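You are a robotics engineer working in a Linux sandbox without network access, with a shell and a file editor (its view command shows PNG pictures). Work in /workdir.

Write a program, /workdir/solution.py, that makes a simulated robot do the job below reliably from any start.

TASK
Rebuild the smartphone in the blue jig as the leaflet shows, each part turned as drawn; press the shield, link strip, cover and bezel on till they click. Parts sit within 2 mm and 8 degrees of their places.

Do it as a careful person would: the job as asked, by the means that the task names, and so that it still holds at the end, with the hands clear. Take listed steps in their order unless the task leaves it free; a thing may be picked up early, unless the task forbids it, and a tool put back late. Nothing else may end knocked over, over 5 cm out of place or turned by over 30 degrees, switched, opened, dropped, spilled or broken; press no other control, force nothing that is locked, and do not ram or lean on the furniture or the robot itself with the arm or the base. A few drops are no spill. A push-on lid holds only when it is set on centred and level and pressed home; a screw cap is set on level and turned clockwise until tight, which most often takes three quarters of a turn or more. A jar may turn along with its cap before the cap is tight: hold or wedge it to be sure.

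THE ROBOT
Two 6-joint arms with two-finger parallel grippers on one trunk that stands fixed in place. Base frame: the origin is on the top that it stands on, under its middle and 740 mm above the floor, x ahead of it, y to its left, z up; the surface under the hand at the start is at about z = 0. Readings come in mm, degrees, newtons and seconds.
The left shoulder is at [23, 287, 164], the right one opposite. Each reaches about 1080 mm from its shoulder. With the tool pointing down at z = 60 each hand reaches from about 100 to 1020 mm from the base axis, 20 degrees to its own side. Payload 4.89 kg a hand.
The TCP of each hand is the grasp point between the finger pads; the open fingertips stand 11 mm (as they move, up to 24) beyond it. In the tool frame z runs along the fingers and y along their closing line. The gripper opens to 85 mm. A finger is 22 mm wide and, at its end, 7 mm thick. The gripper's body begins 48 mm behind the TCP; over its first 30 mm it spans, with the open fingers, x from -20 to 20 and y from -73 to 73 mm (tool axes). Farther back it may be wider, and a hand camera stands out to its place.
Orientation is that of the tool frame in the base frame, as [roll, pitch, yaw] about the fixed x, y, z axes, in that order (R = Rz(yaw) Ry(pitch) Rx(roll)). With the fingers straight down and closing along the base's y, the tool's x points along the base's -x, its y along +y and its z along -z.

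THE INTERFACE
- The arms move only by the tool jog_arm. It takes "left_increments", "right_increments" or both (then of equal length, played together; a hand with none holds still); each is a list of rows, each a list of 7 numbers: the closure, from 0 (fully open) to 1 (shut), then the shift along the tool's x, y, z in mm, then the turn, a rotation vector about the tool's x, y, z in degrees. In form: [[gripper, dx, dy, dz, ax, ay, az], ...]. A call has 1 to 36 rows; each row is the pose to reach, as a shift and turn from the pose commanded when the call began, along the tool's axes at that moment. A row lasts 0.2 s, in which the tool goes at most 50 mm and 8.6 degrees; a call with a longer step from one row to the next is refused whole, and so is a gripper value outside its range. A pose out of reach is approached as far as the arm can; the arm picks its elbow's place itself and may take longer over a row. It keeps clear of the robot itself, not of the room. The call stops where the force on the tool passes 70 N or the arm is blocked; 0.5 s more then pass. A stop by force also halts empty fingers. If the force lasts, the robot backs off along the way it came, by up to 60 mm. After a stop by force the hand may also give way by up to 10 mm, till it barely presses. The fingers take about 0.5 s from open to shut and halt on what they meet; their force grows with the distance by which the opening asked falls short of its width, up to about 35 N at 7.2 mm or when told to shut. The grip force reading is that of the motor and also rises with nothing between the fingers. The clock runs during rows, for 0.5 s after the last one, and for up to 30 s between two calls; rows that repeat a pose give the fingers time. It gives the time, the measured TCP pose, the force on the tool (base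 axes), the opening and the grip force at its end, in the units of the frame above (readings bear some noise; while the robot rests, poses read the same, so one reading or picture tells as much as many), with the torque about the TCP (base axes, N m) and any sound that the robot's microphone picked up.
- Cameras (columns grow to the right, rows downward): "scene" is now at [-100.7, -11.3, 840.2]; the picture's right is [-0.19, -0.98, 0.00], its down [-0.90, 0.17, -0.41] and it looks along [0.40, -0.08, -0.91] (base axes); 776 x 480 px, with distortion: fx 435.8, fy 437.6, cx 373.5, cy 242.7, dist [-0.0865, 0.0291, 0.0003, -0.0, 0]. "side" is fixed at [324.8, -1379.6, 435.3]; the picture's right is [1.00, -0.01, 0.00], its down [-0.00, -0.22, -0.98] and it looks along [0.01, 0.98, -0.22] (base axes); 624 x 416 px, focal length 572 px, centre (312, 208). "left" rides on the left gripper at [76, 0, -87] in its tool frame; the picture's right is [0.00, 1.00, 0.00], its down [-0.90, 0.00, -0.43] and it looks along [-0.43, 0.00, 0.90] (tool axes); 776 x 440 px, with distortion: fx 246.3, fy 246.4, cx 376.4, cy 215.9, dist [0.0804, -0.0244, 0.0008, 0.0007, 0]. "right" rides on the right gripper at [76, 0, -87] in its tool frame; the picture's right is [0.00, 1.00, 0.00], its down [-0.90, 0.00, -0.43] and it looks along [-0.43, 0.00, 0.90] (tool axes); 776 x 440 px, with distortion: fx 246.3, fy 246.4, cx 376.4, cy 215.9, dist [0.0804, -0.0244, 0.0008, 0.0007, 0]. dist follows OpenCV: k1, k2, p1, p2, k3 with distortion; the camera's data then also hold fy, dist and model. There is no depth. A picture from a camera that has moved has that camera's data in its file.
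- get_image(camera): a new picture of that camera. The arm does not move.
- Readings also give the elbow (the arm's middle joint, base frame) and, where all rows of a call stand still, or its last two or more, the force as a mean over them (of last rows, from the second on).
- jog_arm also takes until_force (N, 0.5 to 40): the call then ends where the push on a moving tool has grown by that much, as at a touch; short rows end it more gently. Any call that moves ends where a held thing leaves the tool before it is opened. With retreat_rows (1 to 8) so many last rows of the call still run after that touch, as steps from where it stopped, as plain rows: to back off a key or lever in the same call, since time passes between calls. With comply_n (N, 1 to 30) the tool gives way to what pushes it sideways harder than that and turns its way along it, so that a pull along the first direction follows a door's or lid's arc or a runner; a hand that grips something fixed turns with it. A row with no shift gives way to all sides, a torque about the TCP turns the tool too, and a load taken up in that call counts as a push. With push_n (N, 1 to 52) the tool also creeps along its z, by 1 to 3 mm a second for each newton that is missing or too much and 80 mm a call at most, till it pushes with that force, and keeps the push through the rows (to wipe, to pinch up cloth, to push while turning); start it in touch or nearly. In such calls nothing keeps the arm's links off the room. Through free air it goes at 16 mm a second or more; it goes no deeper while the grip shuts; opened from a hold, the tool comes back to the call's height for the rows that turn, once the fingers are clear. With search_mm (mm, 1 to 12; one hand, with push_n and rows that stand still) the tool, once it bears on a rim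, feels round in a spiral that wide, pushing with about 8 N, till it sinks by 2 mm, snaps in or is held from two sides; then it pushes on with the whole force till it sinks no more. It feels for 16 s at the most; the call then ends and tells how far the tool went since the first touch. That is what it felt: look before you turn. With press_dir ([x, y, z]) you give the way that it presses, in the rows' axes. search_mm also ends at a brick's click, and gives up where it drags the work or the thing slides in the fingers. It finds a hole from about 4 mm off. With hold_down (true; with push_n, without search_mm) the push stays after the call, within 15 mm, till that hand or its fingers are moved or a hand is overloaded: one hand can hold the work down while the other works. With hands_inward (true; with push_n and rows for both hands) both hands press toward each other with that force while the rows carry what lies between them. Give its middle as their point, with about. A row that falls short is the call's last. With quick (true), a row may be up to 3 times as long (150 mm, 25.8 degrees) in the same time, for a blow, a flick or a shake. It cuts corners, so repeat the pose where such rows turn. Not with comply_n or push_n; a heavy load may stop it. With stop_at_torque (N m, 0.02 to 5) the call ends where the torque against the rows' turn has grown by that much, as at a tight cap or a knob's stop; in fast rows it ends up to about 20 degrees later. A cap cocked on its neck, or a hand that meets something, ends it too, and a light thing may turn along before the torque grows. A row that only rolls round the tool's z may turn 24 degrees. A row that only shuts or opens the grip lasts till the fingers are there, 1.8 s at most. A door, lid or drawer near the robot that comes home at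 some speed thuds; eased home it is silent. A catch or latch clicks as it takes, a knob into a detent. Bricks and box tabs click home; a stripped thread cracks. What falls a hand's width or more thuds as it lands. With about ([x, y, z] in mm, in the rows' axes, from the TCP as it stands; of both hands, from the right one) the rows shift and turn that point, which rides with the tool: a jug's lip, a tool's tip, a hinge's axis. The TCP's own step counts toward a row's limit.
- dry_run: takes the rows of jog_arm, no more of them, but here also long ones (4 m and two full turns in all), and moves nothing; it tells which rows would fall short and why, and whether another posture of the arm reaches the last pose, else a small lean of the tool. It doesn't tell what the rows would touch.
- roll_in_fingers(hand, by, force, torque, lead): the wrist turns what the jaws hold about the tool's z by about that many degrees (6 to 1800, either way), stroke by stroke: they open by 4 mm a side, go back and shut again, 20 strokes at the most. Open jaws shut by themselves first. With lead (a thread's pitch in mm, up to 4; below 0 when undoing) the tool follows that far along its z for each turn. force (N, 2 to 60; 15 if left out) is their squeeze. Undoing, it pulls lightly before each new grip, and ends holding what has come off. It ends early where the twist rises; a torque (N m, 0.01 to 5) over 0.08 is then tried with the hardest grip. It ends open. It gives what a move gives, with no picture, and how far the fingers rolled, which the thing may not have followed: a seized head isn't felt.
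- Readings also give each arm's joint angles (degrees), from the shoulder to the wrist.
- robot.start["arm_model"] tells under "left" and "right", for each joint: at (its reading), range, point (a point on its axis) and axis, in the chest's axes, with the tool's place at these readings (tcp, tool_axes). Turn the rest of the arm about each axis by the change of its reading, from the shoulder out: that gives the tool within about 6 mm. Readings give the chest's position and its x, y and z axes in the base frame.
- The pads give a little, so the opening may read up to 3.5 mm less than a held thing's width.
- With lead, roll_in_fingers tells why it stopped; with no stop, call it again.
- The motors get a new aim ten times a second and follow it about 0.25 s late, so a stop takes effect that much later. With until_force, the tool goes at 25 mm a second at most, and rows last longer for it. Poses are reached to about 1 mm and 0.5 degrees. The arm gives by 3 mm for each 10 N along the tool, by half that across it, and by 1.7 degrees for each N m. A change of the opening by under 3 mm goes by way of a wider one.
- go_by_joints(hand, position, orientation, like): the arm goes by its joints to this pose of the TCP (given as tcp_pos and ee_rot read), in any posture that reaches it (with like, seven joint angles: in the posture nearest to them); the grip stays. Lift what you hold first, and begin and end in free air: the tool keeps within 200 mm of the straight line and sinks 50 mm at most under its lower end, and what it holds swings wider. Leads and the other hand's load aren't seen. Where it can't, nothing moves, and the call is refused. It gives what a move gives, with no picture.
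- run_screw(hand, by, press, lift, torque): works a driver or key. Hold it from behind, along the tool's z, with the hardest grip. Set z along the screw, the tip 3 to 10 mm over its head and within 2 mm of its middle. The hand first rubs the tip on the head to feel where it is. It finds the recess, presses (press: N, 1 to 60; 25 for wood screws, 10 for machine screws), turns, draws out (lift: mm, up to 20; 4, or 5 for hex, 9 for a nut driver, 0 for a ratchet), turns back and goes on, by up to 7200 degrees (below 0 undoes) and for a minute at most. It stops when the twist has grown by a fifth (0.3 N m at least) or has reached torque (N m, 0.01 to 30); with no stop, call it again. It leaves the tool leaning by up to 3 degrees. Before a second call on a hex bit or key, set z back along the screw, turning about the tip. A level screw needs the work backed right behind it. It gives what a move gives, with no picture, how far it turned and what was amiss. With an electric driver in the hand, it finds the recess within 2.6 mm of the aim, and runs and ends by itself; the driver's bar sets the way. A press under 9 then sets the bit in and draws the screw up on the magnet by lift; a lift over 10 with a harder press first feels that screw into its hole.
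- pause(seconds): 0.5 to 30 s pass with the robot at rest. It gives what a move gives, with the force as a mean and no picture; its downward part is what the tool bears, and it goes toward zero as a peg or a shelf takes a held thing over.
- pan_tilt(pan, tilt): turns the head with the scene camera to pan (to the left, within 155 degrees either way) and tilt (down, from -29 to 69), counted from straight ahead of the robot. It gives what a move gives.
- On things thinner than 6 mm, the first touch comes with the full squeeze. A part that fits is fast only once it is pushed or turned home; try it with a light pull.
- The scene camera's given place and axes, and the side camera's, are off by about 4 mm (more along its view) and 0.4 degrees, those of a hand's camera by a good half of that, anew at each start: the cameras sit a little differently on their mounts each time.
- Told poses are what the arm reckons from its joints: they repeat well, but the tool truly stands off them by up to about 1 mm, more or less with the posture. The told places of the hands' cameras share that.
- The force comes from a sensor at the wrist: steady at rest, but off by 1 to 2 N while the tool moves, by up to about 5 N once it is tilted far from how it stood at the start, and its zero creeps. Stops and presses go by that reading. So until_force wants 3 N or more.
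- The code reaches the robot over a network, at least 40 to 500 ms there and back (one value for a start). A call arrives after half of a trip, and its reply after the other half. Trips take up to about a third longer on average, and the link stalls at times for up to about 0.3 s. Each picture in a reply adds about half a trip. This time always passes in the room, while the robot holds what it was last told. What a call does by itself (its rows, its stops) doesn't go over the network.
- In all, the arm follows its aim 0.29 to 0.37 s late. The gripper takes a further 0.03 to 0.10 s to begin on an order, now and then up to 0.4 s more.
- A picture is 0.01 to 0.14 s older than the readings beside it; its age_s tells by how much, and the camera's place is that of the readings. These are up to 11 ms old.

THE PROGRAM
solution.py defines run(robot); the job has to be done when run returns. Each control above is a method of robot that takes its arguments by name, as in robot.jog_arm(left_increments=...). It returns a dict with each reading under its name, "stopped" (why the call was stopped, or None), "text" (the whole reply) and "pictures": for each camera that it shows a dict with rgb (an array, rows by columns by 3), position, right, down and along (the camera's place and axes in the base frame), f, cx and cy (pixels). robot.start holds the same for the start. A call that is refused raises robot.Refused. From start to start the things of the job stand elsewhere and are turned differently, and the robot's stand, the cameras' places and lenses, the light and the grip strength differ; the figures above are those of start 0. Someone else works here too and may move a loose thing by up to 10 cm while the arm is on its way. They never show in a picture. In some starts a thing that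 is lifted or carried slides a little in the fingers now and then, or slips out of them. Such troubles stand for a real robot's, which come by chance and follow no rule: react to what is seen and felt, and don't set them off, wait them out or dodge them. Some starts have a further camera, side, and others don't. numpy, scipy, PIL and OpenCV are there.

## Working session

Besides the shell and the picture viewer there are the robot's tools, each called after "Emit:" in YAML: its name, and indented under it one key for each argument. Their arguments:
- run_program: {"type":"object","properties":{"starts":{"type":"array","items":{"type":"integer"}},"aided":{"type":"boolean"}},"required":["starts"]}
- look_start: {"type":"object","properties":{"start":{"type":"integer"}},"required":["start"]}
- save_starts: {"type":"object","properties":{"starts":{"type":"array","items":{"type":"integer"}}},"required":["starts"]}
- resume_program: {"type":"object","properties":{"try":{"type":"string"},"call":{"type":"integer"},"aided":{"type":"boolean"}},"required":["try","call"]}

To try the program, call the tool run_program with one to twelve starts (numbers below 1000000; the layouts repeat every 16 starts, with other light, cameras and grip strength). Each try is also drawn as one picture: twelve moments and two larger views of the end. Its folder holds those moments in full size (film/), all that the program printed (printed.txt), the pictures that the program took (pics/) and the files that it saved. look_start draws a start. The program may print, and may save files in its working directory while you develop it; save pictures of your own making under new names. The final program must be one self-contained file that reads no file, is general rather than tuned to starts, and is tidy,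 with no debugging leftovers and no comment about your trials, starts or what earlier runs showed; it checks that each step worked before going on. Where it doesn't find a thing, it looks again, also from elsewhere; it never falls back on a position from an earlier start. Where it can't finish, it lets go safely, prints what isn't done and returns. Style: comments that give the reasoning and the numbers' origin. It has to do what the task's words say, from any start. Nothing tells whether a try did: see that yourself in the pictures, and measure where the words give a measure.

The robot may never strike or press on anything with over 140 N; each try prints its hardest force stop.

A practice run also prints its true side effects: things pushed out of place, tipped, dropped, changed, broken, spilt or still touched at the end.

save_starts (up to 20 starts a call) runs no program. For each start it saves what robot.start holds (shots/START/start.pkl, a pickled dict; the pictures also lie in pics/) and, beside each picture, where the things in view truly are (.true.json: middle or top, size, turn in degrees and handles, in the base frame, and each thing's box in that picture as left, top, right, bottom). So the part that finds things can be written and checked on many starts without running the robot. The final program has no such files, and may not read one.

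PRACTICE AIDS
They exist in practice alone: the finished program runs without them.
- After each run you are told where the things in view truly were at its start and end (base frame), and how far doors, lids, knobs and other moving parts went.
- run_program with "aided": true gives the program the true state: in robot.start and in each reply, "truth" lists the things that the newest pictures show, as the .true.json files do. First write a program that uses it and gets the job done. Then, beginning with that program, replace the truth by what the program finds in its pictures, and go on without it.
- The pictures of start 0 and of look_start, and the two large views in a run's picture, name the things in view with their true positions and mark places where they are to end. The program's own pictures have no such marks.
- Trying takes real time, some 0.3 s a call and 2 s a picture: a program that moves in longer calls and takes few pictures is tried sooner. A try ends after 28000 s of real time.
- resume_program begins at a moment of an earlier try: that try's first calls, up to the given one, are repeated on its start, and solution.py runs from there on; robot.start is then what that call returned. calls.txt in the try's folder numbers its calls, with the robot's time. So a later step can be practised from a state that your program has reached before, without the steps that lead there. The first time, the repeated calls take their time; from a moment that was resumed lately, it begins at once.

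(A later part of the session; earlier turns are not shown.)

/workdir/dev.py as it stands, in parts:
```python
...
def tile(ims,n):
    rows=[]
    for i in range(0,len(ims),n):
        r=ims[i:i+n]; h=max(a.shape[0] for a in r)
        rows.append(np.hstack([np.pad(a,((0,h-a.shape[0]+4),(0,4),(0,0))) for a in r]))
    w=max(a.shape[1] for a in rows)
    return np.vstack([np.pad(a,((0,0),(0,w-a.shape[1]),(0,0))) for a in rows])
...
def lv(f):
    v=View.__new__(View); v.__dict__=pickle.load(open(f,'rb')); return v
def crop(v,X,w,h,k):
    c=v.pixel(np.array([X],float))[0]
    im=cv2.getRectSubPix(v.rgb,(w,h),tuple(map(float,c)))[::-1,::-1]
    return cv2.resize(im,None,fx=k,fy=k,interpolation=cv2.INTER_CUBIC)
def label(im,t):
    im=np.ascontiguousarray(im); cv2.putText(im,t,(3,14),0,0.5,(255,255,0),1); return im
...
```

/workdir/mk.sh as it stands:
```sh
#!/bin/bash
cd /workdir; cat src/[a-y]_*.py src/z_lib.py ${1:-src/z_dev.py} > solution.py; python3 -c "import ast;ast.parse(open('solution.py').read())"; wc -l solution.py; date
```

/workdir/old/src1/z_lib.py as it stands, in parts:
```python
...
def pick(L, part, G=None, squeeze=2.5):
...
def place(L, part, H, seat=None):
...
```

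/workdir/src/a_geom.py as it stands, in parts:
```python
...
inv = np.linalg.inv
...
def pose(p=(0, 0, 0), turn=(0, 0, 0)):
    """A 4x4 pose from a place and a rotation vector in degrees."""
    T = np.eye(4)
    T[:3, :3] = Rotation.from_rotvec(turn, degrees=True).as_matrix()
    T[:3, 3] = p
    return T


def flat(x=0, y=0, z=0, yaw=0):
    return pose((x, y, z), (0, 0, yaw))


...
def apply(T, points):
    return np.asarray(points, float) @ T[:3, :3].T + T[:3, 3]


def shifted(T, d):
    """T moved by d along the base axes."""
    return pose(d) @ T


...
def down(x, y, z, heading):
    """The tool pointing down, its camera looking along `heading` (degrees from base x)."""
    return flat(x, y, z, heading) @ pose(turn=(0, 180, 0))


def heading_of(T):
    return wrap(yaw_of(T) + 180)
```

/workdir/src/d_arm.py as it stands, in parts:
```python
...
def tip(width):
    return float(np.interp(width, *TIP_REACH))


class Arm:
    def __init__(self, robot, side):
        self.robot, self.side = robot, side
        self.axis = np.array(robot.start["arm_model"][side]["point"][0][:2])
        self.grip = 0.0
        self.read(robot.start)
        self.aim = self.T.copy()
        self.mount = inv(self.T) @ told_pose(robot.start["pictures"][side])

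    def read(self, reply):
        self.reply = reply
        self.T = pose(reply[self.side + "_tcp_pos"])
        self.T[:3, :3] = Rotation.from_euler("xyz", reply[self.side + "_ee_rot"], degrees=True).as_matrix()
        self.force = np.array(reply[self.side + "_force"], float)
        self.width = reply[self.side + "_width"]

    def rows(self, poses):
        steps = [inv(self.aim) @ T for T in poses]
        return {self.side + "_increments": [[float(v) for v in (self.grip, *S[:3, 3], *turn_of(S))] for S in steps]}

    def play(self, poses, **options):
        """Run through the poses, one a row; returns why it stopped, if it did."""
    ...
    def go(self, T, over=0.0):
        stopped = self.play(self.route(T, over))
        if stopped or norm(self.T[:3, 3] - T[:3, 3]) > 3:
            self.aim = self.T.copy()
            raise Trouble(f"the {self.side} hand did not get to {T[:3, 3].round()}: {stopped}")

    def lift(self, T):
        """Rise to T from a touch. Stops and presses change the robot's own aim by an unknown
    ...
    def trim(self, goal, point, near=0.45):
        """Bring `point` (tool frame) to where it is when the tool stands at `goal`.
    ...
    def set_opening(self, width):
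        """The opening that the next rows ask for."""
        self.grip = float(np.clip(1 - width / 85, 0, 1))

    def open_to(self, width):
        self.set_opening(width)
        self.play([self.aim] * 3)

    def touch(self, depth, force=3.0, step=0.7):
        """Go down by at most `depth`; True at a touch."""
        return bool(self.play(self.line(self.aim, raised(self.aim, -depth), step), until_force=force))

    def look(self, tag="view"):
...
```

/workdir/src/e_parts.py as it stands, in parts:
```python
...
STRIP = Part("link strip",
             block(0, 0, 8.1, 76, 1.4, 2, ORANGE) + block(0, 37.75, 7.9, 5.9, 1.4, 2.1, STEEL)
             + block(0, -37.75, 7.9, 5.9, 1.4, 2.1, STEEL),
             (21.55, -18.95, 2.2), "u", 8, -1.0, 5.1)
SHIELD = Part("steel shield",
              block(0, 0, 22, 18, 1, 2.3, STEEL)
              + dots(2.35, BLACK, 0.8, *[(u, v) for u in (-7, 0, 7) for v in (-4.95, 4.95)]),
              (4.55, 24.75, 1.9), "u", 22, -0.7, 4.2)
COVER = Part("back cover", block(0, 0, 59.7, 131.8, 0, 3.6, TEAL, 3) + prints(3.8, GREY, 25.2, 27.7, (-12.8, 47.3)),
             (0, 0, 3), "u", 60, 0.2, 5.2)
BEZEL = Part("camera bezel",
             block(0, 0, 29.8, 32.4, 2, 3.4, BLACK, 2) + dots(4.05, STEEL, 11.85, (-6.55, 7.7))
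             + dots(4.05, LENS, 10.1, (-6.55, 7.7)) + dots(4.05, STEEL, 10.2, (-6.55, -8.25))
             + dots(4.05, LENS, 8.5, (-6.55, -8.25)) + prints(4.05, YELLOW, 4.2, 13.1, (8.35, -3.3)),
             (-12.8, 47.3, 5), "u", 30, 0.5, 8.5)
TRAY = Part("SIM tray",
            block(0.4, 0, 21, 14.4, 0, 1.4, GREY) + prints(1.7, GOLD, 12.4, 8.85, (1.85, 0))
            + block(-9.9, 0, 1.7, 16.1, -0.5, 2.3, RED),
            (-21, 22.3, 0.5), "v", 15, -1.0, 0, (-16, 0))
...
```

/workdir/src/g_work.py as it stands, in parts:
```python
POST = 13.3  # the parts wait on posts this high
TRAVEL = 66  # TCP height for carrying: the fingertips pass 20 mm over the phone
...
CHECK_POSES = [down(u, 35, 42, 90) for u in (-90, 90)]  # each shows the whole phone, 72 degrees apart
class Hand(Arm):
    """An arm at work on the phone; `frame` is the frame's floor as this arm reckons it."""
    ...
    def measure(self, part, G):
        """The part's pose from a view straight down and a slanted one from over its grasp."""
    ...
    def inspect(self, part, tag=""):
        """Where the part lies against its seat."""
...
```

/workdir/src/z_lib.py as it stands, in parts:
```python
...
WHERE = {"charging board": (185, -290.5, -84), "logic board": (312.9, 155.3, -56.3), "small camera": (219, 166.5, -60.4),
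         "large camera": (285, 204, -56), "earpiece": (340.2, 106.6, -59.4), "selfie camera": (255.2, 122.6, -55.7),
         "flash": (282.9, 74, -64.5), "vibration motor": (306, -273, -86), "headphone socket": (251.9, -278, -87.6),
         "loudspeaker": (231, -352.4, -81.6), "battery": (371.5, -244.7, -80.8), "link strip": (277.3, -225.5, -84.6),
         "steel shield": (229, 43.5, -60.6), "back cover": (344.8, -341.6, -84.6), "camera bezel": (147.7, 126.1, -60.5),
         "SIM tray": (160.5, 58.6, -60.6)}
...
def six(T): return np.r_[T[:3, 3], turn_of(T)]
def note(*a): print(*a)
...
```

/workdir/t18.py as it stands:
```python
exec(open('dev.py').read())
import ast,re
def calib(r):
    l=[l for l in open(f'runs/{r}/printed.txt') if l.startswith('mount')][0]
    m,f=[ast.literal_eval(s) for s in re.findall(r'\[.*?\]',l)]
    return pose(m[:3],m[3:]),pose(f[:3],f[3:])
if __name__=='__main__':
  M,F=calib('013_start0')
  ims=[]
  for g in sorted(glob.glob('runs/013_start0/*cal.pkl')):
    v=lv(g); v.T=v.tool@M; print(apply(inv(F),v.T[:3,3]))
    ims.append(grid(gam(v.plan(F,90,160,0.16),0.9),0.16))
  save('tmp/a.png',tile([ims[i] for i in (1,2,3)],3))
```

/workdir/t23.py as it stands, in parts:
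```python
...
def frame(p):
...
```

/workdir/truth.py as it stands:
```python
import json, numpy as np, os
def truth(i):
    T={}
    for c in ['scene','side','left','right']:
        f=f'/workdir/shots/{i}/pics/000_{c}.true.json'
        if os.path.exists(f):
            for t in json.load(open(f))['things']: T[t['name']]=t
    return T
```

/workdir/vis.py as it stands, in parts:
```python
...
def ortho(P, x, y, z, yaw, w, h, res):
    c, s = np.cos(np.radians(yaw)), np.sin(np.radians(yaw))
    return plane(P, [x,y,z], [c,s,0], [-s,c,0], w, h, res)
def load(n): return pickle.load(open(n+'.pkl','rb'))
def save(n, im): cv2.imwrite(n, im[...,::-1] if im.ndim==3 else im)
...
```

```bash
cd /workdir && python3 - <<'E'
s=open('src/d_arm.py').read()
s=s.replace('''        self.width = reply[self.side + "_width"]
''','''        self.width = reply[self.side + "_width"]
        for line in reply.get("text", "").splitlines():
            if line.startswith("heard:"):
                self.heard += line[6:].replace(",", " ").split()
                note("   HEARD", line, reply["t"], self.force)
''')
s=s.replace('''        self.grip = 0.0
''','''        self.grip, self.heard = 0.0, []
''')
open('src/d_arm.py','w').write(s)
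E
cat >> src/z_lib.py <<'E'
CAL = {0: ([76.496, -1.06, -85.585, -20.009, -20.162, 88.339], [326.948, -79.708, 22.7, 0.0, 0.0, -89.994]),
       16: ([72.566, 0.492, -84.208, -19.922, -19.825, 88.52], [326.859, -80.067, 23.1, -0.0, -0.0, -90.017]),
       32: ([75.379, -1.124, -85.003, -20.278, -19.808, 88.342], [326.345, -80.306, 23.1, -0.0, -0.0, -90.026]),
       48: ([71.522, -1.296, -86.146, -19.741, -19.738, 88.57], [327.203, -79.984, 22.7, 0.0, 0.0, -89.908])}
def resumed(robot, start):
    L = Hand.__new__(Hand); L.robot, L.side, L.axis, L.heard = robot, "left", np.array([23., 287.]), []
    L.read(robot.pause(seconds=0.5)); L.aim = L.T.copy(); L.set_opening(L.width)
    m, f = CAL[start]; L.mount, L.frame = pose(m[:3], m[3:]), pose(f[:3], f[3:])
    L.lift(down(*L.T[:3, 3] + (0, 0, 3), heading_of(L.T)))
    return L
def fetch(L, part):
    x, y, yaw = WHERE[part.name]
    return L.pick(part, L.measure(part, flat(x, y, POST, yaw)))
E
cat > src/z_dev.py <<'E'


def flatpress(L, u, v, top, heading, forces):
    L.set_opening(0)
    above = L.frame @ down(u, v, 45, heading)
    L.go(above, TRAVEL); L.go(L.frame @ down(u, v, top + 3 + tip(0), heading))
    L.touch(9)
    def log(s): note("  ", s, apply(inv(L.frame) @ L.T, (0, 0, tip(0))), L.force)
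    log("touch")
    for f in forces:
        L.play([L.aim] * 6, push_n=f); log(f)
    L.lift(above)
def run(robot):
    print(robot.start.keys())
    L = resumed(robot, 0)
    for part, pts in ((SHIELD, [(4.55, 24.75, 5.5, 0)]), (STRIP, [(23.3, 18.7, 5.5, 90), (23.3, -56.6, 5.5, 90), (23.3, -19, 5.5, 90)]),
                      (COVER, [(0, 0, 8, 0), (0, -50, 8, 0), (14, 50, 8, 0)]), (BEZEL, [(-12.8, 47.3, 10, 0)])):
        L.place(part, fetch(L, part), part.seat); L.inspect(part, " e")
        for p in pts: flatpress(L, *p, (6, 12, 18, 25, 32, 40, 50))
        L.inspect(part, " f")
    print(L.reply["text"])
E
python3 -c "
import pickle;d=pickle.load(open('shots/0/start.pkl','rb'));print(d['arm_model']['left']['point'][0])"; ./mk.sh
```

```text
[60.0, 420.0, 0.0]
661 solution.py
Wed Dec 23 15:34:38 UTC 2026
```

Emit:
resume_program:
  try: "017_start0"
  call: 306
  aided: true

```text
start 0: the program ran to its end; ended at 772 s after 204 calls; force stops 0; side effects: none; picture: runs/018_start0/film.png
truly, at the start (base frame, mm): large camera middle [285.0, 204.0, 16.0], turned -56.0 degrees; small camera middle [219.0, 167.0, 16.0], turned -60.0 degrees; selfie camera middle [255.0, 123.0, 15.0], turned -56.0 degrees; flash module middle [283.0, 74.0, 15.0], turned -65.0 degrees; earpiece middle [340.0, 107.0, 15.0], turned -59.0 degrees; loudspeaker middle [231.0, -352.0, 15.0], turned -82.0 degrees; headphone socket middle [252.0, -278.0, 15.0], turned -88.0 degrees; flat battery middle [372.0, -245.0, 15.0], turned -81.0 degrees; charging board middle [185.0, -291.0, 15.0], turned -84.0 degrees; logic board middle [313.0, 155.0, 15.0], turned -56.0 degrees; sim tray middle [161.0, 58.0, 14.0], turned -60.0 degrees; steel shield middle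 [229.0, 43.0, 14.0], turned -60.0 degrees; link strip middle [278.0, -226.0, 14.0], turned -85.0 degrees; back cover middle [345.0, -342.0, 15.0], turned -85.0 degrees; camera bezel middle [148.0, 126.0, 15.0], turned -60.0 degrees; smartphone leaflet middle [589.0, -69.0, 133.0], turned -100.0 degrees
truly, at the end (base frame, mm): loudspeaker middle [284.0, -81.0, 25.0], turned -90.0 degrees; flat battery middle [315.0, -74.0, 25.0], turned -90.0 degrees; charging board middle [270.0, -87.0, 25.0], turned -90.0 degrees; logic board middle [359.0, -90.0, 25.0], turned -90.0 degrees; sim tray middle [161.0, 58.0, 14.0], turned -60.0 degrees; link strip middle [308.0, -102.0, 27.0], turned -90.0 degrees; back cover middle [327.0, -80.0, 28.0], turned -90.0 degrees; camera bezel middle [375.0, -67.0, 31.0], turned -90.0 degrees; smartphone frame middle [327.0, -80.0, 23.0], turned -90.0 degrees; parts rest middle [284.0, -297.0, 8.0], turned -85.0 degrees; smartphone leaflet middle [589.0, -69.0, 133.0], turned -100.0 degrees; parts rest middle [236.0, 112.0, 7.0], turned -60.0 degrees; silicone pad middle [308.0, -575.0, 16.0], turned 0.0 degrees; silicone pad middle [462.0, -575.0, 16.0], turned 0.0 degrees
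 -0.21 -50.01   7.1 ] [ 0.  -0.6  1. ]
   6 [ -0.11 -49.96   6.9 ] [-1.2  0.6  5.6]
   12 [ -0.11 -49.86   6.6 ] [-2.3  2.7 13. ]
   18 [ -0.11 -49.86   6.4 ] [-3.2  4.2 18.1]
   25 [ -0.11 -49.86   6.2 ] [-4.9  5.9 26.1]
   32 [ -0.11 -49.86   6.1 ] [-6.3  7.8 33.6]
   40 [ -0.11 -49.86   6.  ] [-7.3  9.9 41.3]
   50 [ -0.01 -49.76   5.9 ] [-8.8 12.3 51.2]
   touch [14.   49.59  7.  ] [-0.6 -0.5  1. ]
   6 [14.   49.63  6.8 ] [-1.6  0.7  5.3]
   12 [14.   49.63  6.5 ] [-2.8  2.  12. ]
   18 [13.56 49.63  6.7 ] [-4.2  3.1 17.5]
   25 [13.66 49.63  6.5 ] [-5.5  4.9 24.5]
   32 [13.66 49.63  6.4 ] [-7.1  6.7 31.8]
   40 [13.66 49.63  6.2 ] [-8.9  8.8 41. ]
   50 [13.86 49.78  5.9 ] [-10.8  11.1  50.6]
 lies [ 0.48  0.22  0.37  0.22 -0.46 -0.24] ([327.0, -80.0, 28.0], -90.0, 'TILT', 0)
camera bezel at [147.57 126.23  13.3    0.     0.   -60.45] stereo [ 0.   -0.01 -0.06  0.    0.   -0.04]
 grip 29.7 [-0.3 -0.2  0.1] off [ 0.06 -0.13  0.17]
 in hand [ 0.12 -0.87] [-0.02  0.  ]
 release at [-0.02 -0.14  2.81  1.6  -0.2   0.19] [-0.5  0.   0.3]
 lies [ 0.29  0.09  2.85  0.77  0.08 -0.12] ([374.0, -67.0, 32.0], -90.0, 'TILT', 0)
   HEARD heard: snap 748.1 [-0.7 -0.3  0.7]
   touch [-12.7  46.8  10.1] [-0.7 -0.3  0.7]
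   6 [-12.6  47.    9.9] [-1.6  0.5  5.6]
   12 [-12.2   47.29   9.7 ] [-2.9  2.  12.7]
   18 [-12.4  47.9   9.6] [-4.4  4.1 20.1]
   25 [-12.5   47.88   9.4 ] [-3.6  5.  26.4]
   HEARD heard: pop 758.1 [-4.4  2.9 31.1]
   32 [-12.22  48.08   9.2 ] [-4.4  2.9 31.1]
   40 [-11.72  48.08   8.9 ] [-6.6  4.8 40.9]
   50 [-11.62  48.18   8.8 ] [-8.6  7.1 50.7]
 lies [ 0.51  0.19  1.78  0.54  0.09 -0.36] ([375.0, -67.0, 31.0], -90.0, 'TILT', 0)
t: 771.9
left_tcp_pos: [361.8, -169.7, 64.3]
left_ee_rot: [-179.8, 0.0, -179.9]
left_force: [-0.6, -0.3, 0.1]
left_mean force: [-0.47, -0.38, 0.22]
left_torque: [0.05, -0.05, 0.04]
left_width: 0.0
left_gripper_force: 27.2
left_joint angles: [51.2, 31.7, 0.0, 92.4, 124.2, 89.9, 51.3]
left_elbow: [194.2, 242.3, 526.0]
right_tcp_pos: [-303.9, -629.3, 429.3]
right_ee_rot: [-179.9, 0.1, 30.0]
right_force: [0.1, 0.0, 0.1]
right_mean force: [0.22, -0.27, 0.26]
right_torque: [0.0, 0.02, 0.0]
right_width: 85.1
right_gripper_force: 0.1
right_joint angles: [-168.6, -11.4, 0.0, 88.1, 76.8, 90.1, -18.6]
right_elbow: [143.9, -410.1, 581.1]
left joints allow a turn about the tool's z of: [220.0, -120.0]
chest position: [0.1, -0.1, 164.0]
chest axes: [[1.0, 0.0, 0.0], [0.0, 1.0, 0.0], [0.0, 0.0, 1.0]]
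head pan, tilt: [-10.8, 65.7]
```

```bash
cd /workdir && sed -i 's/np.array(\[23., 287.\])/np.array([60., 420.])/' src/z_lib.py; head -75 runs/018_start0/printed.txt | cut -c1-400
```

```text
dict_keys(['stopped', 'text', 't', 'left_tcp_pos', 'left_ee_rot', 'left_force', 'left_torque', 'left_width', 'left_gripper_force', 'left_joint angles', 'left_elbow', 'right_tcp_pos', 'right_ee_rot', 'right_force', 'right_torque', 'right_width', 'right_gripper_force', 'right_joint angles', 'right_elbow', 'chest position', 'chest axes', 'head pan, tilt', 'taken', 'truth', 'pictures', 'arm_model'])
steel shield at [228.79  43.71  13.3    0.     0.   -60.73] stereo [ 0.02  0.02 -0.12  0.    0.    0.04]
 grip 22.1 [-0.5 -0.4  0.6] off [-0.04 -0.2   0.19]
 in hand [ 0.11 -0.43] [-0.    0.16]
 release at [ 0.1  -0.08  2.81  1.4   0.1   0.1 ] [-0.5 -0.2  0.7]
 lies [ 0.03  0.43  2.01  5.28 -1.6   0.17] ([352.0, -84.0, 28.0], -90.0, 'TILT', 0)
   HEARD heard: snap 486.6 [-0.6 -0.3  1.1]
   touch [ 4.99 24.93  5.4 ] [-0.6 -0.3  1.1]
   6 [ 4.88 25.13  5.1 ] [-1.1 -2.1  5.7]
   12 [ 5.28 25.18  5.  ] [-0.2 -1.5  9.5]
   18 [ 5.08 25.62  4.8 ] [-2.1  0.1 19.1]
   25 [ 5.18 25.62  4.7 ] [-3.4  1.6 26.3]
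   32 [ 5.48 25.62  4.6 ] [-4.6  3.4 33.4]
   40 [ 5.58 25.62  4.5 ] [-6.2  5.6 40.8]
   50 [ 5.78 25.46  4.3 ] [-7.4  7.2 48.3]
 lies [-0.43 -0.19  1.14  0.67 -0.81 -0.02] ([352.0, -84.0, 27.0], -90.0, 'TILT', 0)
link strip at [ 277.2  -225.17   13.3     0.      0.    -84.65] stereo [ 0.06 -0.02  0.22  0.    0.   -0.02]
 grip 7.9 [-0.6 -0.6  0.3] off [ 0.22 -0.19  0.14]
 in hand [ 0.2  -0.14] [ 0.25 -0.02]
 release at [ 0.    0.12  3.7   0.1  -0.4  -0.21] [-0.3 -0.4  0.5]
 lies [  2.05   0.14   1.24   0.18 -21.33  -0.44] ([308.0, -102.0, 28.0], -90.0, 'TILT', 0)
   touch [23.15 18.69  6.  ] [-0.2 -0.2  1.4]
   HEARD heard: snap 542.8 [-1.   0.7  5.2]
   6 [23.65 18.79  5.4 ] [-1.   0.7  5.2]
   12 [23.85 18.99  5.  ] [-2.   2.2 11.8]
   18 [23.84 18.95  4.7 ] [-4.2  1.  16.8]
   25 [23.94 18.95  4.5 ] [-5.2  2.7 24.2]
   32 [23.94 18.93  4.5 ] [-3.9  4.  30.9]
   40 [23.94 18.95  4.3 ] [-8.4  6.8 41. ]
   50 [24.04 18.99  4.2 ] [-7.5  8.  50.1]
   touch [ 23.59 -56.39   5.3 ] [-0.2 -0.3  1.8]
   6 [ 23.69 -56.35   5.  ] [-1.4  0.7  5.8]
   12 [ 23.69 -56.35   4.9 ] [-2.4  2.  10.9]
   18 [ 23.99 -56.21   4.7 ] [-3.5  4.  18.2]
   25 [ 23.99 -56.17   4.5 ] [-4.7  5.6 25.9]
   32 [ 24.09 -56.27   4.4 ] [-5.7  7.  30.9]
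   40 [ 24.09 -56.23   4.3 ] [-7.3  9.6 40.4]
   50 [ 24.17 -56.18   4.2 ] [-9.2  8.7 49.9]
   touch [ 23.29 -18.99   5.2 ] [-0.2 -0.6  1.2]
   6 [ 23.39 -18.85   5.  ] [-1.   0.2  5.7]
   12 [ 23.69 -18.65   4.8 ] [-2.2  2.3 13.2]
   18 [ 23.69 -18.65   4.7 ] [-3.4  3.8 18.2]
   25 [ 23.69 -18.65   4.5 ] [-4.7  5.6 25.2]
   32 [ 23.69 -18.65   4.4 ] [-6.1  7.6 32.9]
   40 [ 23.69 -18.65   4.3 ] [-7.3  9.5 40.2]
   50 [ 23.79 -18.65   4.1 ] [-9.2 11.6 49.7]
 lies [ 0.64  0.33  0.75  0.24 -0.56 -0.65] ([309.0, -102.0, 27.0], -90.0, 'TILT', 0)
back cover at [ 344.54 -341.42   13.3     0.      0.    -84.74] stereo [ 0.03  0.33 -0.35  0.    0.    0.04]
 grip 60.1 [-0.5 -0.2  0.9] off [-0.1   0.4   0.19]
 in hand [0.04 0.81] [-0.24  0.29]
 release at [-0.04  0.15  2.1  -1.5   0.1  -0.01] [-0.4 -0.7  1.6]
 lies [ 0.3   0.11  1.64  0.29 -0.61 -0.25] ([327.0, -80.0, 29.0], -90.0, 'TILT', 0)
   touch [0.09 0.94 8.4 ] [-0.5 -0.5  1.6]
   HEARD heard: snap 644.9 [-1.2  0.6  5.6]
   6 [0.49 0.54 7.1 ] [-1.2  0.6  5.6]
   12 [0.49 0.52 6.9 ] [-0.3  2.1 12.3]
   18 [0.49 0.58 6.8 ] [-3.6  3.8 17.7]
   25 [0.49 0.52 6.6 ] [-2.6  4.6 24.5]
   32 [0.49 0.56 6.2 ] [-4.1  6.8 31.7]
   40 [0.49 0.56 6.1 ] [-6.  9. 42.]
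   50 [0.49 0.56 6.  ] [-7.5 10.7 49.5]
   touch [ -0.21 -50.01   7.1 ] [ 0.  -0.6  1. ]
   6 [ -0.11 -49.96   6.9 ] [-1.2  0.6  5.6]
   12 [ -0.11 -49.86   6.6 ] [-2.3  2.7 13. ]
   18 [ -0.11 -49.86   6.4 ] [-3.2  4.2 18.1]
   25 [ -0.11 -49.86   6.2 ] [-4.9  5.9 26.1]
   32 [ -0.11 -49.86   6.1 ] [-6.3  7.8 33.6]
   40 [ -0.11 -49.86   6.  ] [-7.3  9.9 41.3]
   50 [ -0.01 -49.76   5.9 ] [-8.8 12.3 51.2]
   touch [14.   49.59  7.  ] [-0.6 -0.5  1. ]
   6 [14.   49.63  6.8 ] [-1.6  0.7  5.3]
   12 [14.   49.63  6.5 ] [-2.8  2.  12. ]
   18 [13.56 49.63  6.7 ] [-4.2  3.1 17.5]
   25 [13.66 49.63  6.5 ] [-5.5  4.9 24.5]
   32 [13.66 49.63  6.4 ] [-7.1  6.7 31.8]
```

```bash
cd /workdir && tail -2 runs/018_start0/calls.txt; cat > src/z_dev.py <<'E'


def run(robot):
    L = resumed(robot, 0)
    part = TRAY
    part.at = (-13, 0); part.width = 16
    views = []
    L.set_opening(0)
    for T in CHECK_POSES:
        L.go(L.frame @ T, TRAVEL); views.append(L.look("chk"))
    L.set_opening(40)
    for h in (0, -20, -40):
        T = L.frame @ down(-45, 22.3, 36, 0) @ pose(turn=(0, h, 0))
        L.play(L.line(L.aim, L.frame @ down(-45, 22.3, 45, 0)) + [L.frame @ down(-45, 22.3, 45, 0)]) if h else L.go(T, TRAVEL)
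        L.play(L.line(L.aim, T) + [T] * 2); L.look("slot")
    L.play(L.line(L.aim, L.frame @ down(-45, 22.3, 45, 0)))
    held = fetch(L, part)
    def at(u, v, z): return L.frame @ flat(u - 11, 22.3 + v, 0.5 + z) @ inv(held)
    L.go(at(-33, 0, 0), TRAVEL)
    for v, z in [(0, 0), (0, 1), (0, -1), (0, 2), (0, 0), (1, 0), (-1, 0), (0, 0.5), (0, 0)]:
        L.lift(at(-33, v, z)); L.trim(at(-33, v, z), held[:3, 3]); L.look("pre")
        a = six(inv(L.frame) @ L.T @ held @ flat(11))
        s = L.play(L.line(L.aim, at(-25, v, z), 0.7) + [at(-25, v, z)] * 2, until_force=3)
        print(v, z, "from", a, "to", apply(inv(L.frame) @ L.T @ held, (11, 0, 0)), L.force, s)
        L.look("in")
        L.play(L.line(L.aim, shifted(L.aim, L.frame[:3, 0] * (-33 - apply(inv(L.frame) @ L.aim @ held, (11, 0, 0))[0])), 2))
E
./mk.sh
```

```text
509 771.9 s jog_arm
510 772.1 s get_image
666 solution.py
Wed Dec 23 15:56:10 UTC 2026
```

Emit:
resume_program:
  try: "018_start0"
  call: 510
  aided: true

```text
start 0: the program ran to its end; ended at 916 s after 113 calls; force stops 0; side effects: sp sim is still touched; picture: runs/019_start0/film.png
truly, at the start (base frame, mm): large camera middle [285.0, 204.0, 16.0], turned -56.0 degrees; small camera middle [219.0, 167.0, 16.0], turned -60.0 degrees; selfie camera middle [255.0, 123.0, 15.0], turned -56.0 degrees; flash module middle [283.0, 74.0, 15.0], turned -65.0 degrees; earpiece middle [340.0, 107.0, 15.0], turned -59.0 degrees; loudspeaker middle [231.0, -352.0, 15.0], turned -82.0 degrees; headphone socket middle [252.0, -278.0, 15.0], turned -88.0 degrees; flat battery middle [372.0, -245.0, 15.0], turned -81.0 degrees; charging board middle [185.0, -291.0, 15.0], turned -84.0 degrees; logic board middle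 [313.0, 155.0, 15.0], turned -56.0 degrees; sim tray middle [161.0, 58.0, 14.0], turned -60.0 degrees; steel shield middle [229.0, 43.0, 14.0], turned -60.0 degrees; link strip middle [278.0, -226.0, 14.0], turned -85.0 degrees; back cover middle [345.0, -342.0, 15.0], turned -85.0 degrees; camera bezel middle [148.0, 126.0, 15.0], turned -60.0 degrees; smartphone leaflet middle [589.0, -69.0, 133.0], turned -100.0 degrees
truly, at the end (base frame, mm): flat battery middle [315.0, -75.0, 25.0], turned -90.0 degrees; sim tray middle [350.0, -36.0, 24.0], turned -90.0 degrees; link strip middle [308.0, -102.0, 27.0], turned -90.0 degrees; back cover middle [327.0, -80.0, 28.0], turned -90.0 degrees; camera bezel middle [375.0, -67.0, 31.0], turned -90.0 degrees; smartphone frame middle [327.0, -80.0, 23.0], turned -90.0 degrees; parts rest middle [236.0, 112.0, 7.0], turned -60.0 degrees; smartphone leaflet middle [589.0, -69.0, 133.0], turned -100.0 degrees; parts rest middle [284.0, -297.0, 8.0], turned -85.0 degrees; narrow blue plug middle [368.0, 279.0, 4.0], turned -90.0 degrees; blue lead middle [281.0, 315.0, 2.0]; yellow phone middle [509.0, 295.0, 31.0], turned -90.0 degrees; wide blue plug middle [368.0, 351.0, 4.0], turned -90.0 degrees; narrow green plug middle [368.0, 409.0, 4.0], turned -90.0 degrees; blue phone middle [509.0, 383.0, 31.0], turned -90.0 degrees
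SIM tray at [160.75  58.71  13.3    0.     0.   -60.77] stereo [-0.04  0.03  0.28  0.    0.    0.23]
 grip 16.5 [-0.6 -0.2  0.4] off [-0.19  0.2   0.51]
0 0 from [-33.01  22.44   0.38   0.1    0.     0.09] to [-25.51  22.18   0.38] [-0.6 -0.1 -0.4] None
0 1 from [-33.13  22.21   1.98   1.    -0.7    0.1 ] to [-29.41  22.55   1.69] [-1.   0.7  0. ] stopped in row 10 (left hand): the force on the tool changed by as much as was asked; the commanded pose now lies on the row's line, as far along as the tool got
0 -1 from [-33.17  22.21  -0.67   1.    -0.6    0.1 ] to [-29.75  22.45  -0.65] [-0.9  0.8  0. ] stopped in row 9 (left hand): the force on the tool changed by as much as was asked; the commanded pose now lies on the row's line, as far along as the tool got
0 2 from [-33.15  22.25   2.95   0.5   -0.4    0.2 ] to [-28.97  21.88   2.22] [-1.1 -0.4  0.1] stopped in row 9 (left hand): the force on the tool changed by as much as was asked; the commanded pose now lies on the row's line, as far along as the tool got
0 0 from [-33.03  22.48   0.96   0.1   -0.2    0.19] to [-26.87  22.68   1.02] [-0.5  0.8  0.1] stopped in row 13 (left hand): the force on the tool changed by as much as was asked; the commanded pose now lies on the row's line, as far along as the tool got
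1 0 from [-33.13  23.34   0.77   0.    -0.7    0.19] to [-28.07  22.94   0.42] [-1.3  0.3 -0.1] stopped in row 11 (left hand): the force on the tool changed by as much as was asked; the commanded pose now lies on the row's line, as far along as the tool got
-1 0 from [-33.24  21.35   0.68  -1.2   -1.4    0.18] to [-25.27  21.18   0.22] [-0.8 -0.1  0. ] None
0 0.5 from [-33.03  22.36   0.26  -0.2    1.     0.2 ] to [-25.21  22.58   0.38] [-1.1  0.  -0.8] None
0 0 from [-32.93  22.19   0.76   0.6   -0.2    0.2 ] to [-26.71  22.48   0.68] [-0.3  0.7 -0.2] stopped in row 13 (left hand): the force on the tool changed by as much as was asked; the commanded pose now lies on the row's line, as far along as the tool got
```

```bash
cd /workdir; ls runs/019_start0/*.pkl; cat > t24.py <<'E'
from t18 import *
M,F=calib('017_start0')
ims=[]
for g in sorted(glob.glob('runs/019_start0/*slot.pkl')):
    v=lv(g); ims.append(gam(crop(v,apply(F,(-30,22.3,1.5)),110,80,5)))
for g in sorted(glob.glob('runs/019_start0/*_pre.pkl'))[:3]+sorted(glob.glob('runs/019_start0/*_in.pkl'))[:3]+sorted(glob.glob('runs/019_start0/*_in.pkl'))[4:7]:
    v=lv(g); ims.append(gam(crop(v,apply(F,(-38,22.3,1.5)),110,80,5)))
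save('tmp/a.png',tile(ims,3))
E
python3 t24.py
```

```text
runs/019_start0/001_chk.pkl
runs/019_start0/002_chk.pkl
runs/019_start0/003_slot.pkl
runs/019_start0/004_slot.pkl
runs/019_start0/005_slot.pkl
runs/019_start0/006_SIM_tray_a.pkl
runs/019_start0/007_SIM_tray_b.pkl
runs/019_start0/008_SIM_tray_c.pkl
runs/019_start0/009_pre.pkl
runs/019_start0/010_in.pkl
runs/019_start0/011_pre.pkl
runs/019_start0/012_in.pkl
runs/019_start0/013_pre.pkl
runs/019_start0/014_in.pkl
runs/019_start0/015_pre.pkl
runs/019_start0/016_in.pkl
runs/019_start0/017_pre.pkl
runs/019_start0/018_in.pkl
runs/019_start0/019_pre.pkl
runs/019_start0/020_in.pkl
runs/019_start0/021_pre.pkl
runs/019_start0/022_in.pkl
runs/019_start0/023_pre.pkl
runs/019_start0/024_in.pkl
runs/019_start0/025_pre.pkl
runs/019_start0/026_in.pkl
```

View /workdir/tmp/a.png

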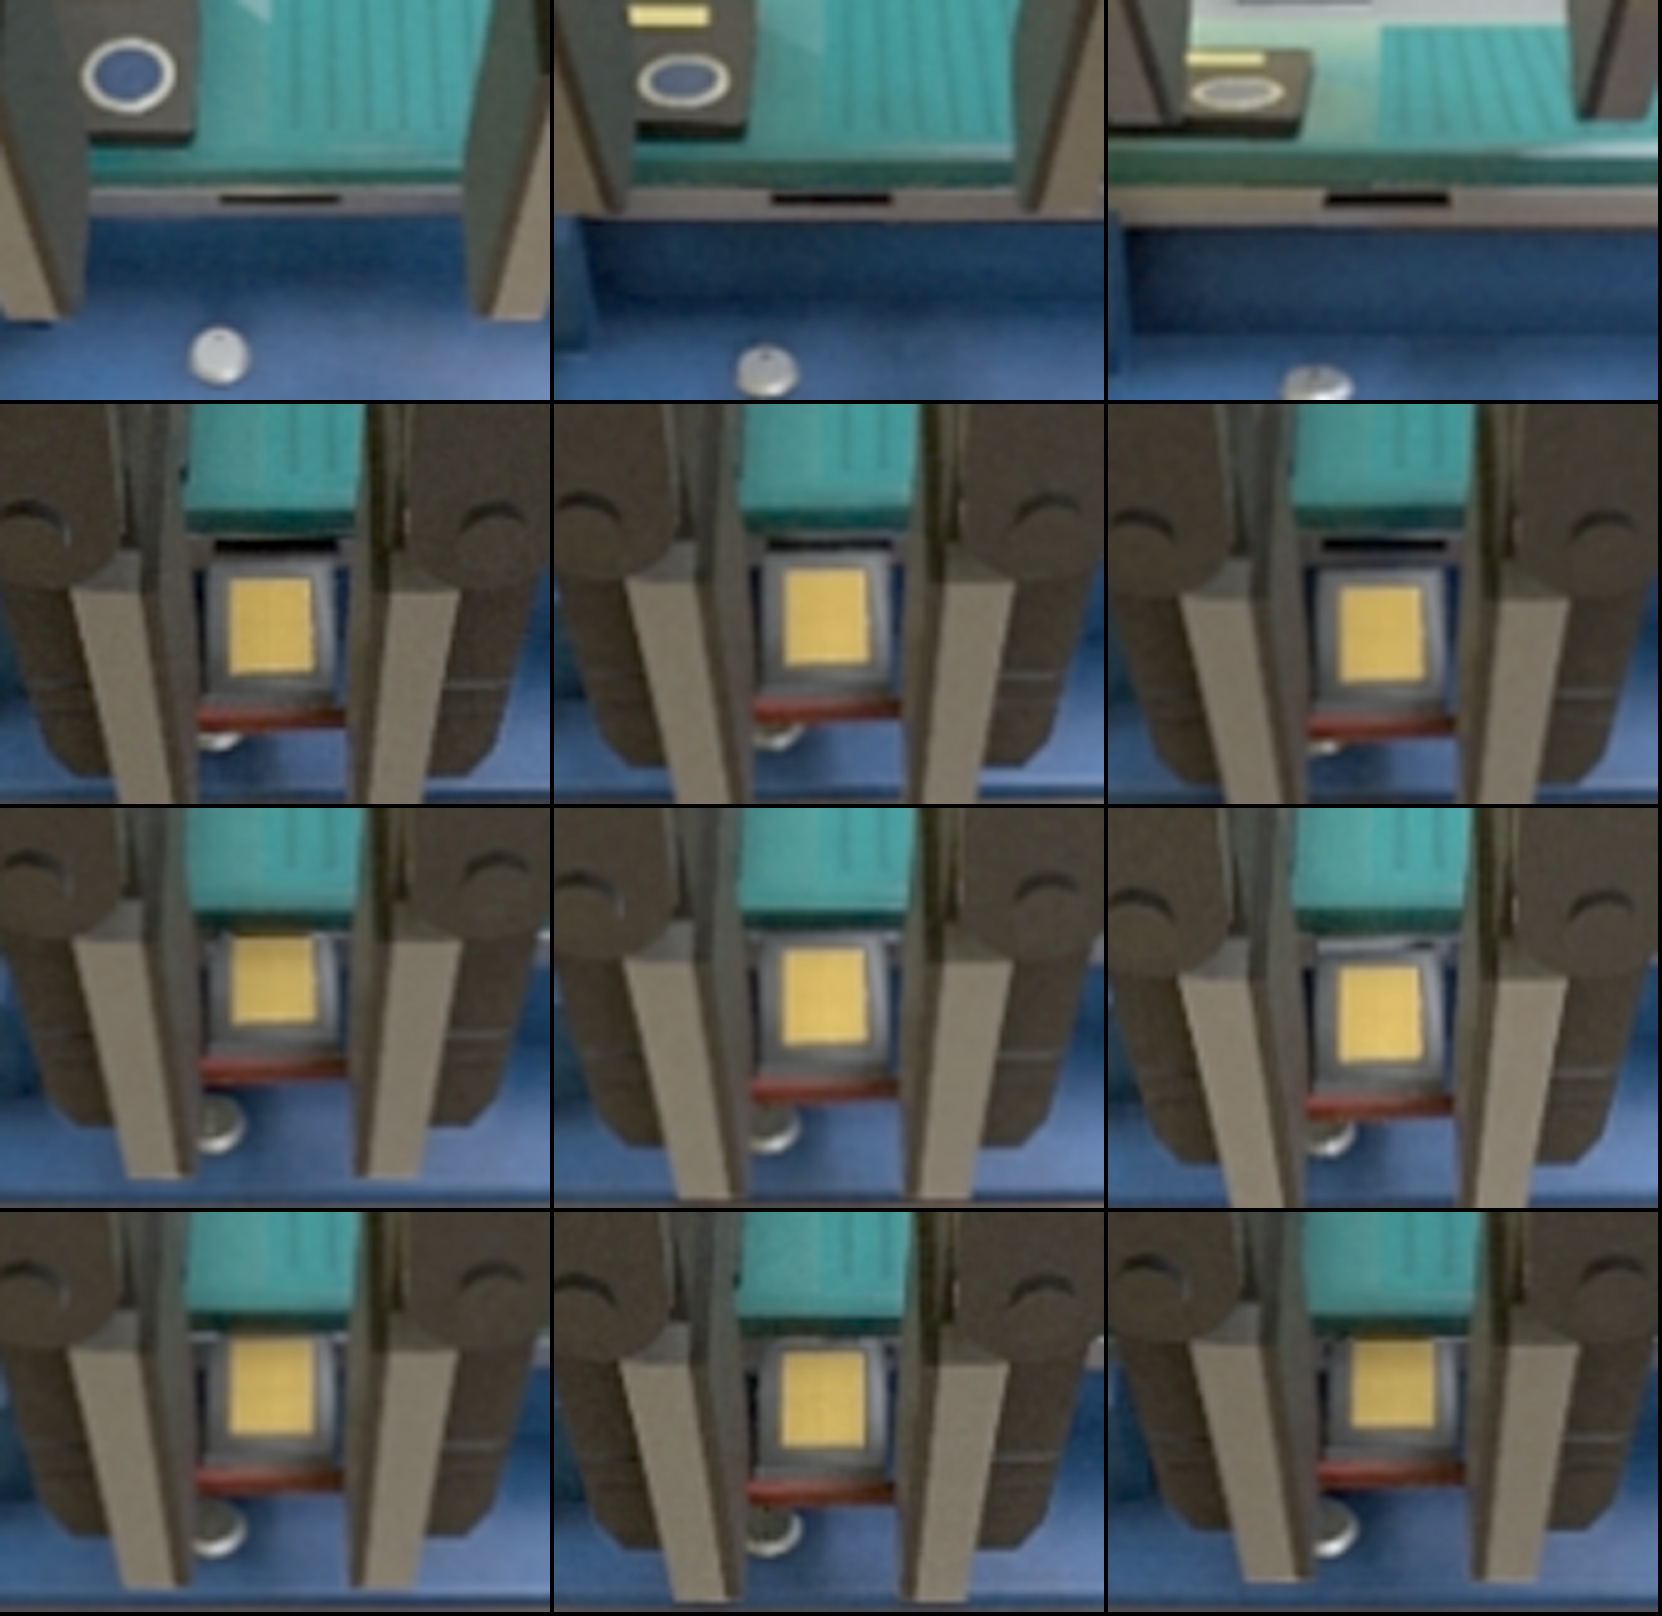

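```bash
cd /workdir && tail -1 runs/019_start0/calls.txt; cat > src/z_dev.py <<'E'


def run(robot):
    L = resumed(robot, 0)
    part = TRAY
    part.at = (-13, 0); part.width = 16.4
    held = fetch(L, part)
    def at(u, v, z): return L.frame @ flat(u - 11, 22.1 + v, 0.2 + z) @ inv(held)
    def nose(): return apply(inv(L.frame) @ L.T @ held, (11, 0, 0))
    L.go(at(-33, 0, 0), TRAVEL)
    for v, z in [(0, 0), (0, -0.5), (0, 0.5)]:
        L.lift(at(-33, v, z)); L.trim(at(-33, v, z), held[:3, 3]); L.look("pre")
        a = nose()
        s = L.play(L.line(L.aim, at(-19, v, z), 0.7) + [at(-19, v, z)] * 2, until_force=4)
        print(v, z, "from", a, "to", nose(), L.force, s)
        L.look("in")
        if nose()[0] > -23: break
        L.play(L.line(L.aim, shifted(L.aim, L.frame[:3, 0] * (-33 - nose()[0])), 2))
    L.open_to(part.width + 6); L.look("open")
    behind = L.frame @ down(-58, 22.3, tip(0) - 2, 0)
    L.lift(behind); L.open_to(0); L.look("behind")
    for f in (3, 5, 8):
        s = L.play(L.line(L.aim, L.frame @ down(-40, 22.3, tip(0) - 2, 0), 0.7), until_force=f)
        print(f, apply(inv(L.frame) @ L.T, (-11, 0, tip(0))), L.force, s)
    L.lift(behind); L.open_to(40)
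    L.go(L.frame @ down(-35, 22.3, 40, 0)); L.look("end")
    L.go(L.frame @ down(-30, 95, 40, 90)); L.look("end")
    L.inspect(TRAY)
E
./mk.sh
```

```text
623 916.4 s jog_arm
668 solution.py
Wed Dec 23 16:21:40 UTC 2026
```

Emit:
resume_program:
  try: "018_start0"
  call: 510
  aided: true

```text
start 0: the program ran to its end; ended at 830 s after 42 calls; force stops 0; side effects: none; picture: runs/020_start0/film.png
truly, at the start (base frame, mm): large camera middle [285.0, 204.0, 16.0], turned -56.0 degrees; small camera middle [219.0, 167.0, 16.0], turned -60.0 degrees; selfie camera middle [255.0, 123.0, 15.0], turned -56.0 degrees; flash module middle [283.0, 74.0, 15.0], turned -65.0 degrees; earpiece middle [340.0, 107.0, 15.0], turned -59.0 degrees; loudspeaker middle [231.0, -352.0, 15.0], turned -82.0 degrees; headphone socket middle [252.0, -278.0, 15.0], turned -88.0 degrees; flat battery middle [372.0, -245.0, 15.0], turned -81.0 degrees; charging board middle [185.0, -291.0, 15.0], turned -84.0 degrees; logic board middle [313.0, 155.0, 15.0], turned -56.0 degrees; sim tray middle [161.0, 58.0, 14.0], turned -60.0 degrees; steel shield middle [229.0, 43.0, 14.0], turned -60.0 degrees; link strip middle [278.0, -226.0, 14.0], turned -85.0 degrees; back cover middle [345.0, -342.0, 15.0], turned -85.0 degrees; camera bezel middle [148.0, 126.0, 15.0], turned -60.0 degrees; smartphone leaflet middle [589.0, -69.0, 133.0], turned -100.0 degrees
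truly, at the end (base frame, mm): back cover middle [327.0, -80.0, 28.0], turned -90.0 degrees; camera bezel middle [375.0, -68.0, 31.0], turned -90.0 degrees; smartphone frame middle [327.0, -80.0, 23.0], turned -90.0 degrees; parts rest middle [284.0, -297.0, 8.0], turned -85.0 degrees; smartphone leaflet middle [589.0, -69.0, 133.0], turned -100.0 degrees; parts rest middle [236.0, 112.0, 7.0], turned -60.0 degrees; silicone pad middle [308.0, -575.0, 16.0], turned 0.0 degrees; silicone pad middle [462.0, -575.0, 16.0], turned 0.0 degrees
SIM tray at [160.62  58.74  13.3    0.     0.   -60.55] stereo [-0.05  0.    0.55  0.    0.    0.17]
 grip 16.5 [-0.6 -0.6  0.3] off [-0.44 -0.06  0.34]
0 0 from [-33.06  22.04   0.35] to [-19.46  22.04   0.25] [-0.6  0.6  0.5] None
3 [-31.01  22.34  -2.3 ] [-0.3  0.4  0. ] stopped in row 26 (left hand): the force on the tool changed by as much as was asked; the commanded pose now lies on the row's line, as far along as the tool got
5 [-30.99  22.23  -1.84] [-0.5  1.1  0.1] stopped in row 3 (left hand): the force on the tool changed by as much as was asked; the commanded pose now lies on the row's line, as far along as the tool got
8 [-30.99  22.27  -1.84] [-2.1  7.3  1.4] None
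 lies [-0.46  0.65  0.69  1.91  6.58  3.39] ([349.0, -59.0, 24.0], -90.0, 'TILT', 0)
```

```bash
cd /workdir && cat > t24.py <<'E'
from t18 import *
M,F=calib('017_start0')
ims=[]
for g in sorted(glob.glob('runs/020_start0/*.pkl'))[3:]:
    v=lv(g); ims.append(label(gam(crop(v,apply(F,(-32,22.3,1.5)),110,80,4)),g[16:]))
save('tmp/a.png',tile(ims,4))
E
python3 t24.py
```

```text
(no output)
```

View /workdir/tmp/a.png

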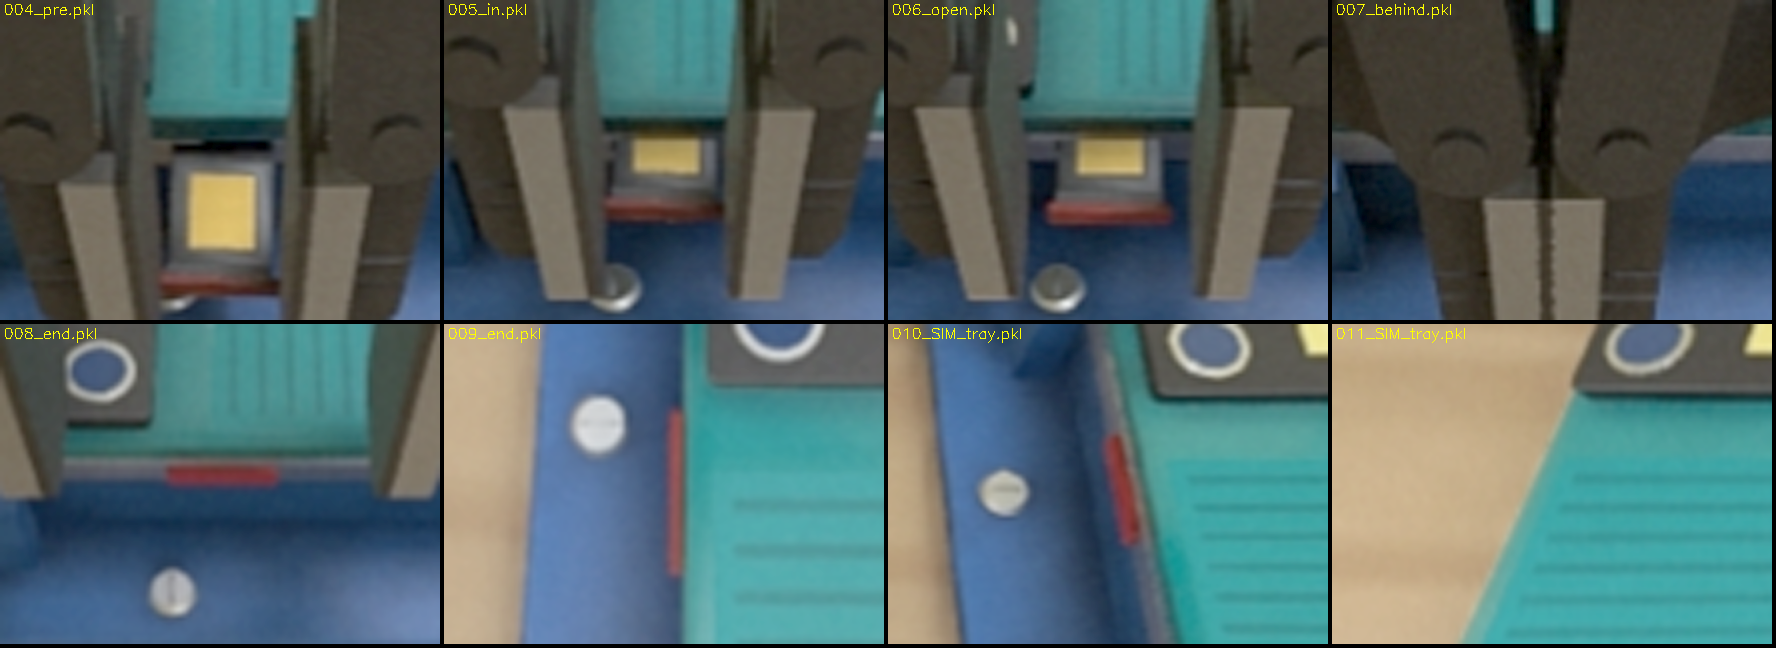

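```bash
cd /workdir && cat > t25.py <<'E'
from dev import *
from truth import truth
import vis
ims=[]
for s in range(16):
    d=pickle.load(open(f'shots/{s}/start.pkl','rb')); P=d['pictures']['scene']
    im=vis.ortho(P,350,-60,15,-90,1100,700,2.4)
    T=truth(s); f=T.get('smartphone frame'); l=T.get('smartphone leaflet')
    ims.append(label(im,f"{s} {d['head pan, tilt']}"))
    print(s, f and (f['centre'],f['yaw']), l and (l['centre'],l['yaw'],l['size']), d['left_tcp_pos'], d['right_tcp_pos'], np.round(P['position']))
save('tmp/a.png',tile(ims,4))
E
python3 t25.py; python3 -c "
import pickle;d=pickle.load(open('/workdir/tmp/layouts.pkl','rb'));print(type(d));print(d[0] if not isinstance(d,dict) else list(d.items())[0])" | cut -c1-1500
```

```text
0 None ([589.0, -69.0, 133.0], -100.0, [420.0, 193.0, 265.0]) [541.0, 148.3, 312.8] [657.2, -444.3, 276.8] [-101.  -11.  840.]
1 None None [520.3, 210.4, 349.8] [509.8, -235.1, 355.2] [-102.  -36.  847.]
2 None None [513.0, 226.5, 267.7] [614.3, -236.6, 330.8] [-106.    4.  835.]
3 None None [589.6, 185.2, 342.2] [487.9, -277.2, 339.5] [-101.   -7.  840.]
4 None ([530.0, -96.0, 133.0], -88.0, [420.0, 193.0, 265.0]) [489.6, 274.1, 253.3] [581.5, -153.3, 280.5] [-106.  -25.  840.]
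5 None None [531.8, 177.5, 302.3] [518.8, -214.5, 271.4] [-97.  -7. 843.]
6 None None [546.8, 127.7, 266.9] [490.7, -271.3, 265.1] [-91. -12. 849.]
7 None ([610.0, -125.0, 133.0], -91.0, [420.0, 193.0, 265.0]) [554.7, 81.3, 321.5] [560.6, -407.9, 274.0] [-100.  -14.  841.]
8 None ([567.0, -29.0, 133.0], -87.0, [420.0, 193.0, 265.0]) [541.0, 304.6, 353.1] [512.5, -229.0, 308.7] [-102.  -22.  841.]
9 None ([565.0, -55.0, 133.0], -92.0, [420.0, 193.0, 265.0]) [529.3, 186.5, 283.3] [580.3, -261.6, 290.9] [-92.  -7. 848.]
10 None None [508.1, 239.3, 359.0] [515.6, -220.8, 349.8] [-100.  -16.  842.]
11 None ([540.0, 21.0, 133.0], -99.0, [420.0, 193.0, 265.0]) [483.9, 283.4, 259.2] [462.8, -104.4, 264.9] [-103.    9.  838.]
12 None ([555.0, -56.0, 133.0], -88.0, [420.0, 193.0, 265.0]) [507.9, 238.4, 311.3] [524.2, -199.6, 320.0] [-106.  -30.  841.]
13 None None [524.2, 200.3, 277.3] [490.1, -272.6, 342.7] [-94.   1. 845.]
14 None None [506.4, 241.8, 327.6] [509.2, -235.6, 279.9] [-98.  -6. 841.]
15 None ([561.0, -33.0, 133.0], -91.0, [420.0, 193.0, 265.0]) [514.4, 313.8, 343.5] [527.5, -190.3, 350.5] [-96. -22. 846.]
<class 'dict'>
(0, {'large camera': (285.0, 204.0, -56.0), 'small camera': (219.0, 167.0, -60.0), 'selfie camera': (255.0, 123.0, -56.0), 'flash module': (283.0, 74.0, -65.0), 'earpiece': (340.0, 107.0, -59.0), 'loudspeaker': (231.0, -352.0, -82.0), 'headphone socket': (252.0, -278.0, -88.0), 'flat battery': (372.0, -245.0, -81.0), 'charging board': (185.0, -291.0, -84.0), 'logic board': (313.0, 155.0, -56.0), 'sim tray': (161.0, 58.0, -60.0), 'steel shield': (229.0, 43.0, -60.0), 'link strip': (278.0, -226.0, -85.0), 'back cover': (345.0, -342.0, -85.0), 'camera bezel': (148.0, 126.0, -60.0)})
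```

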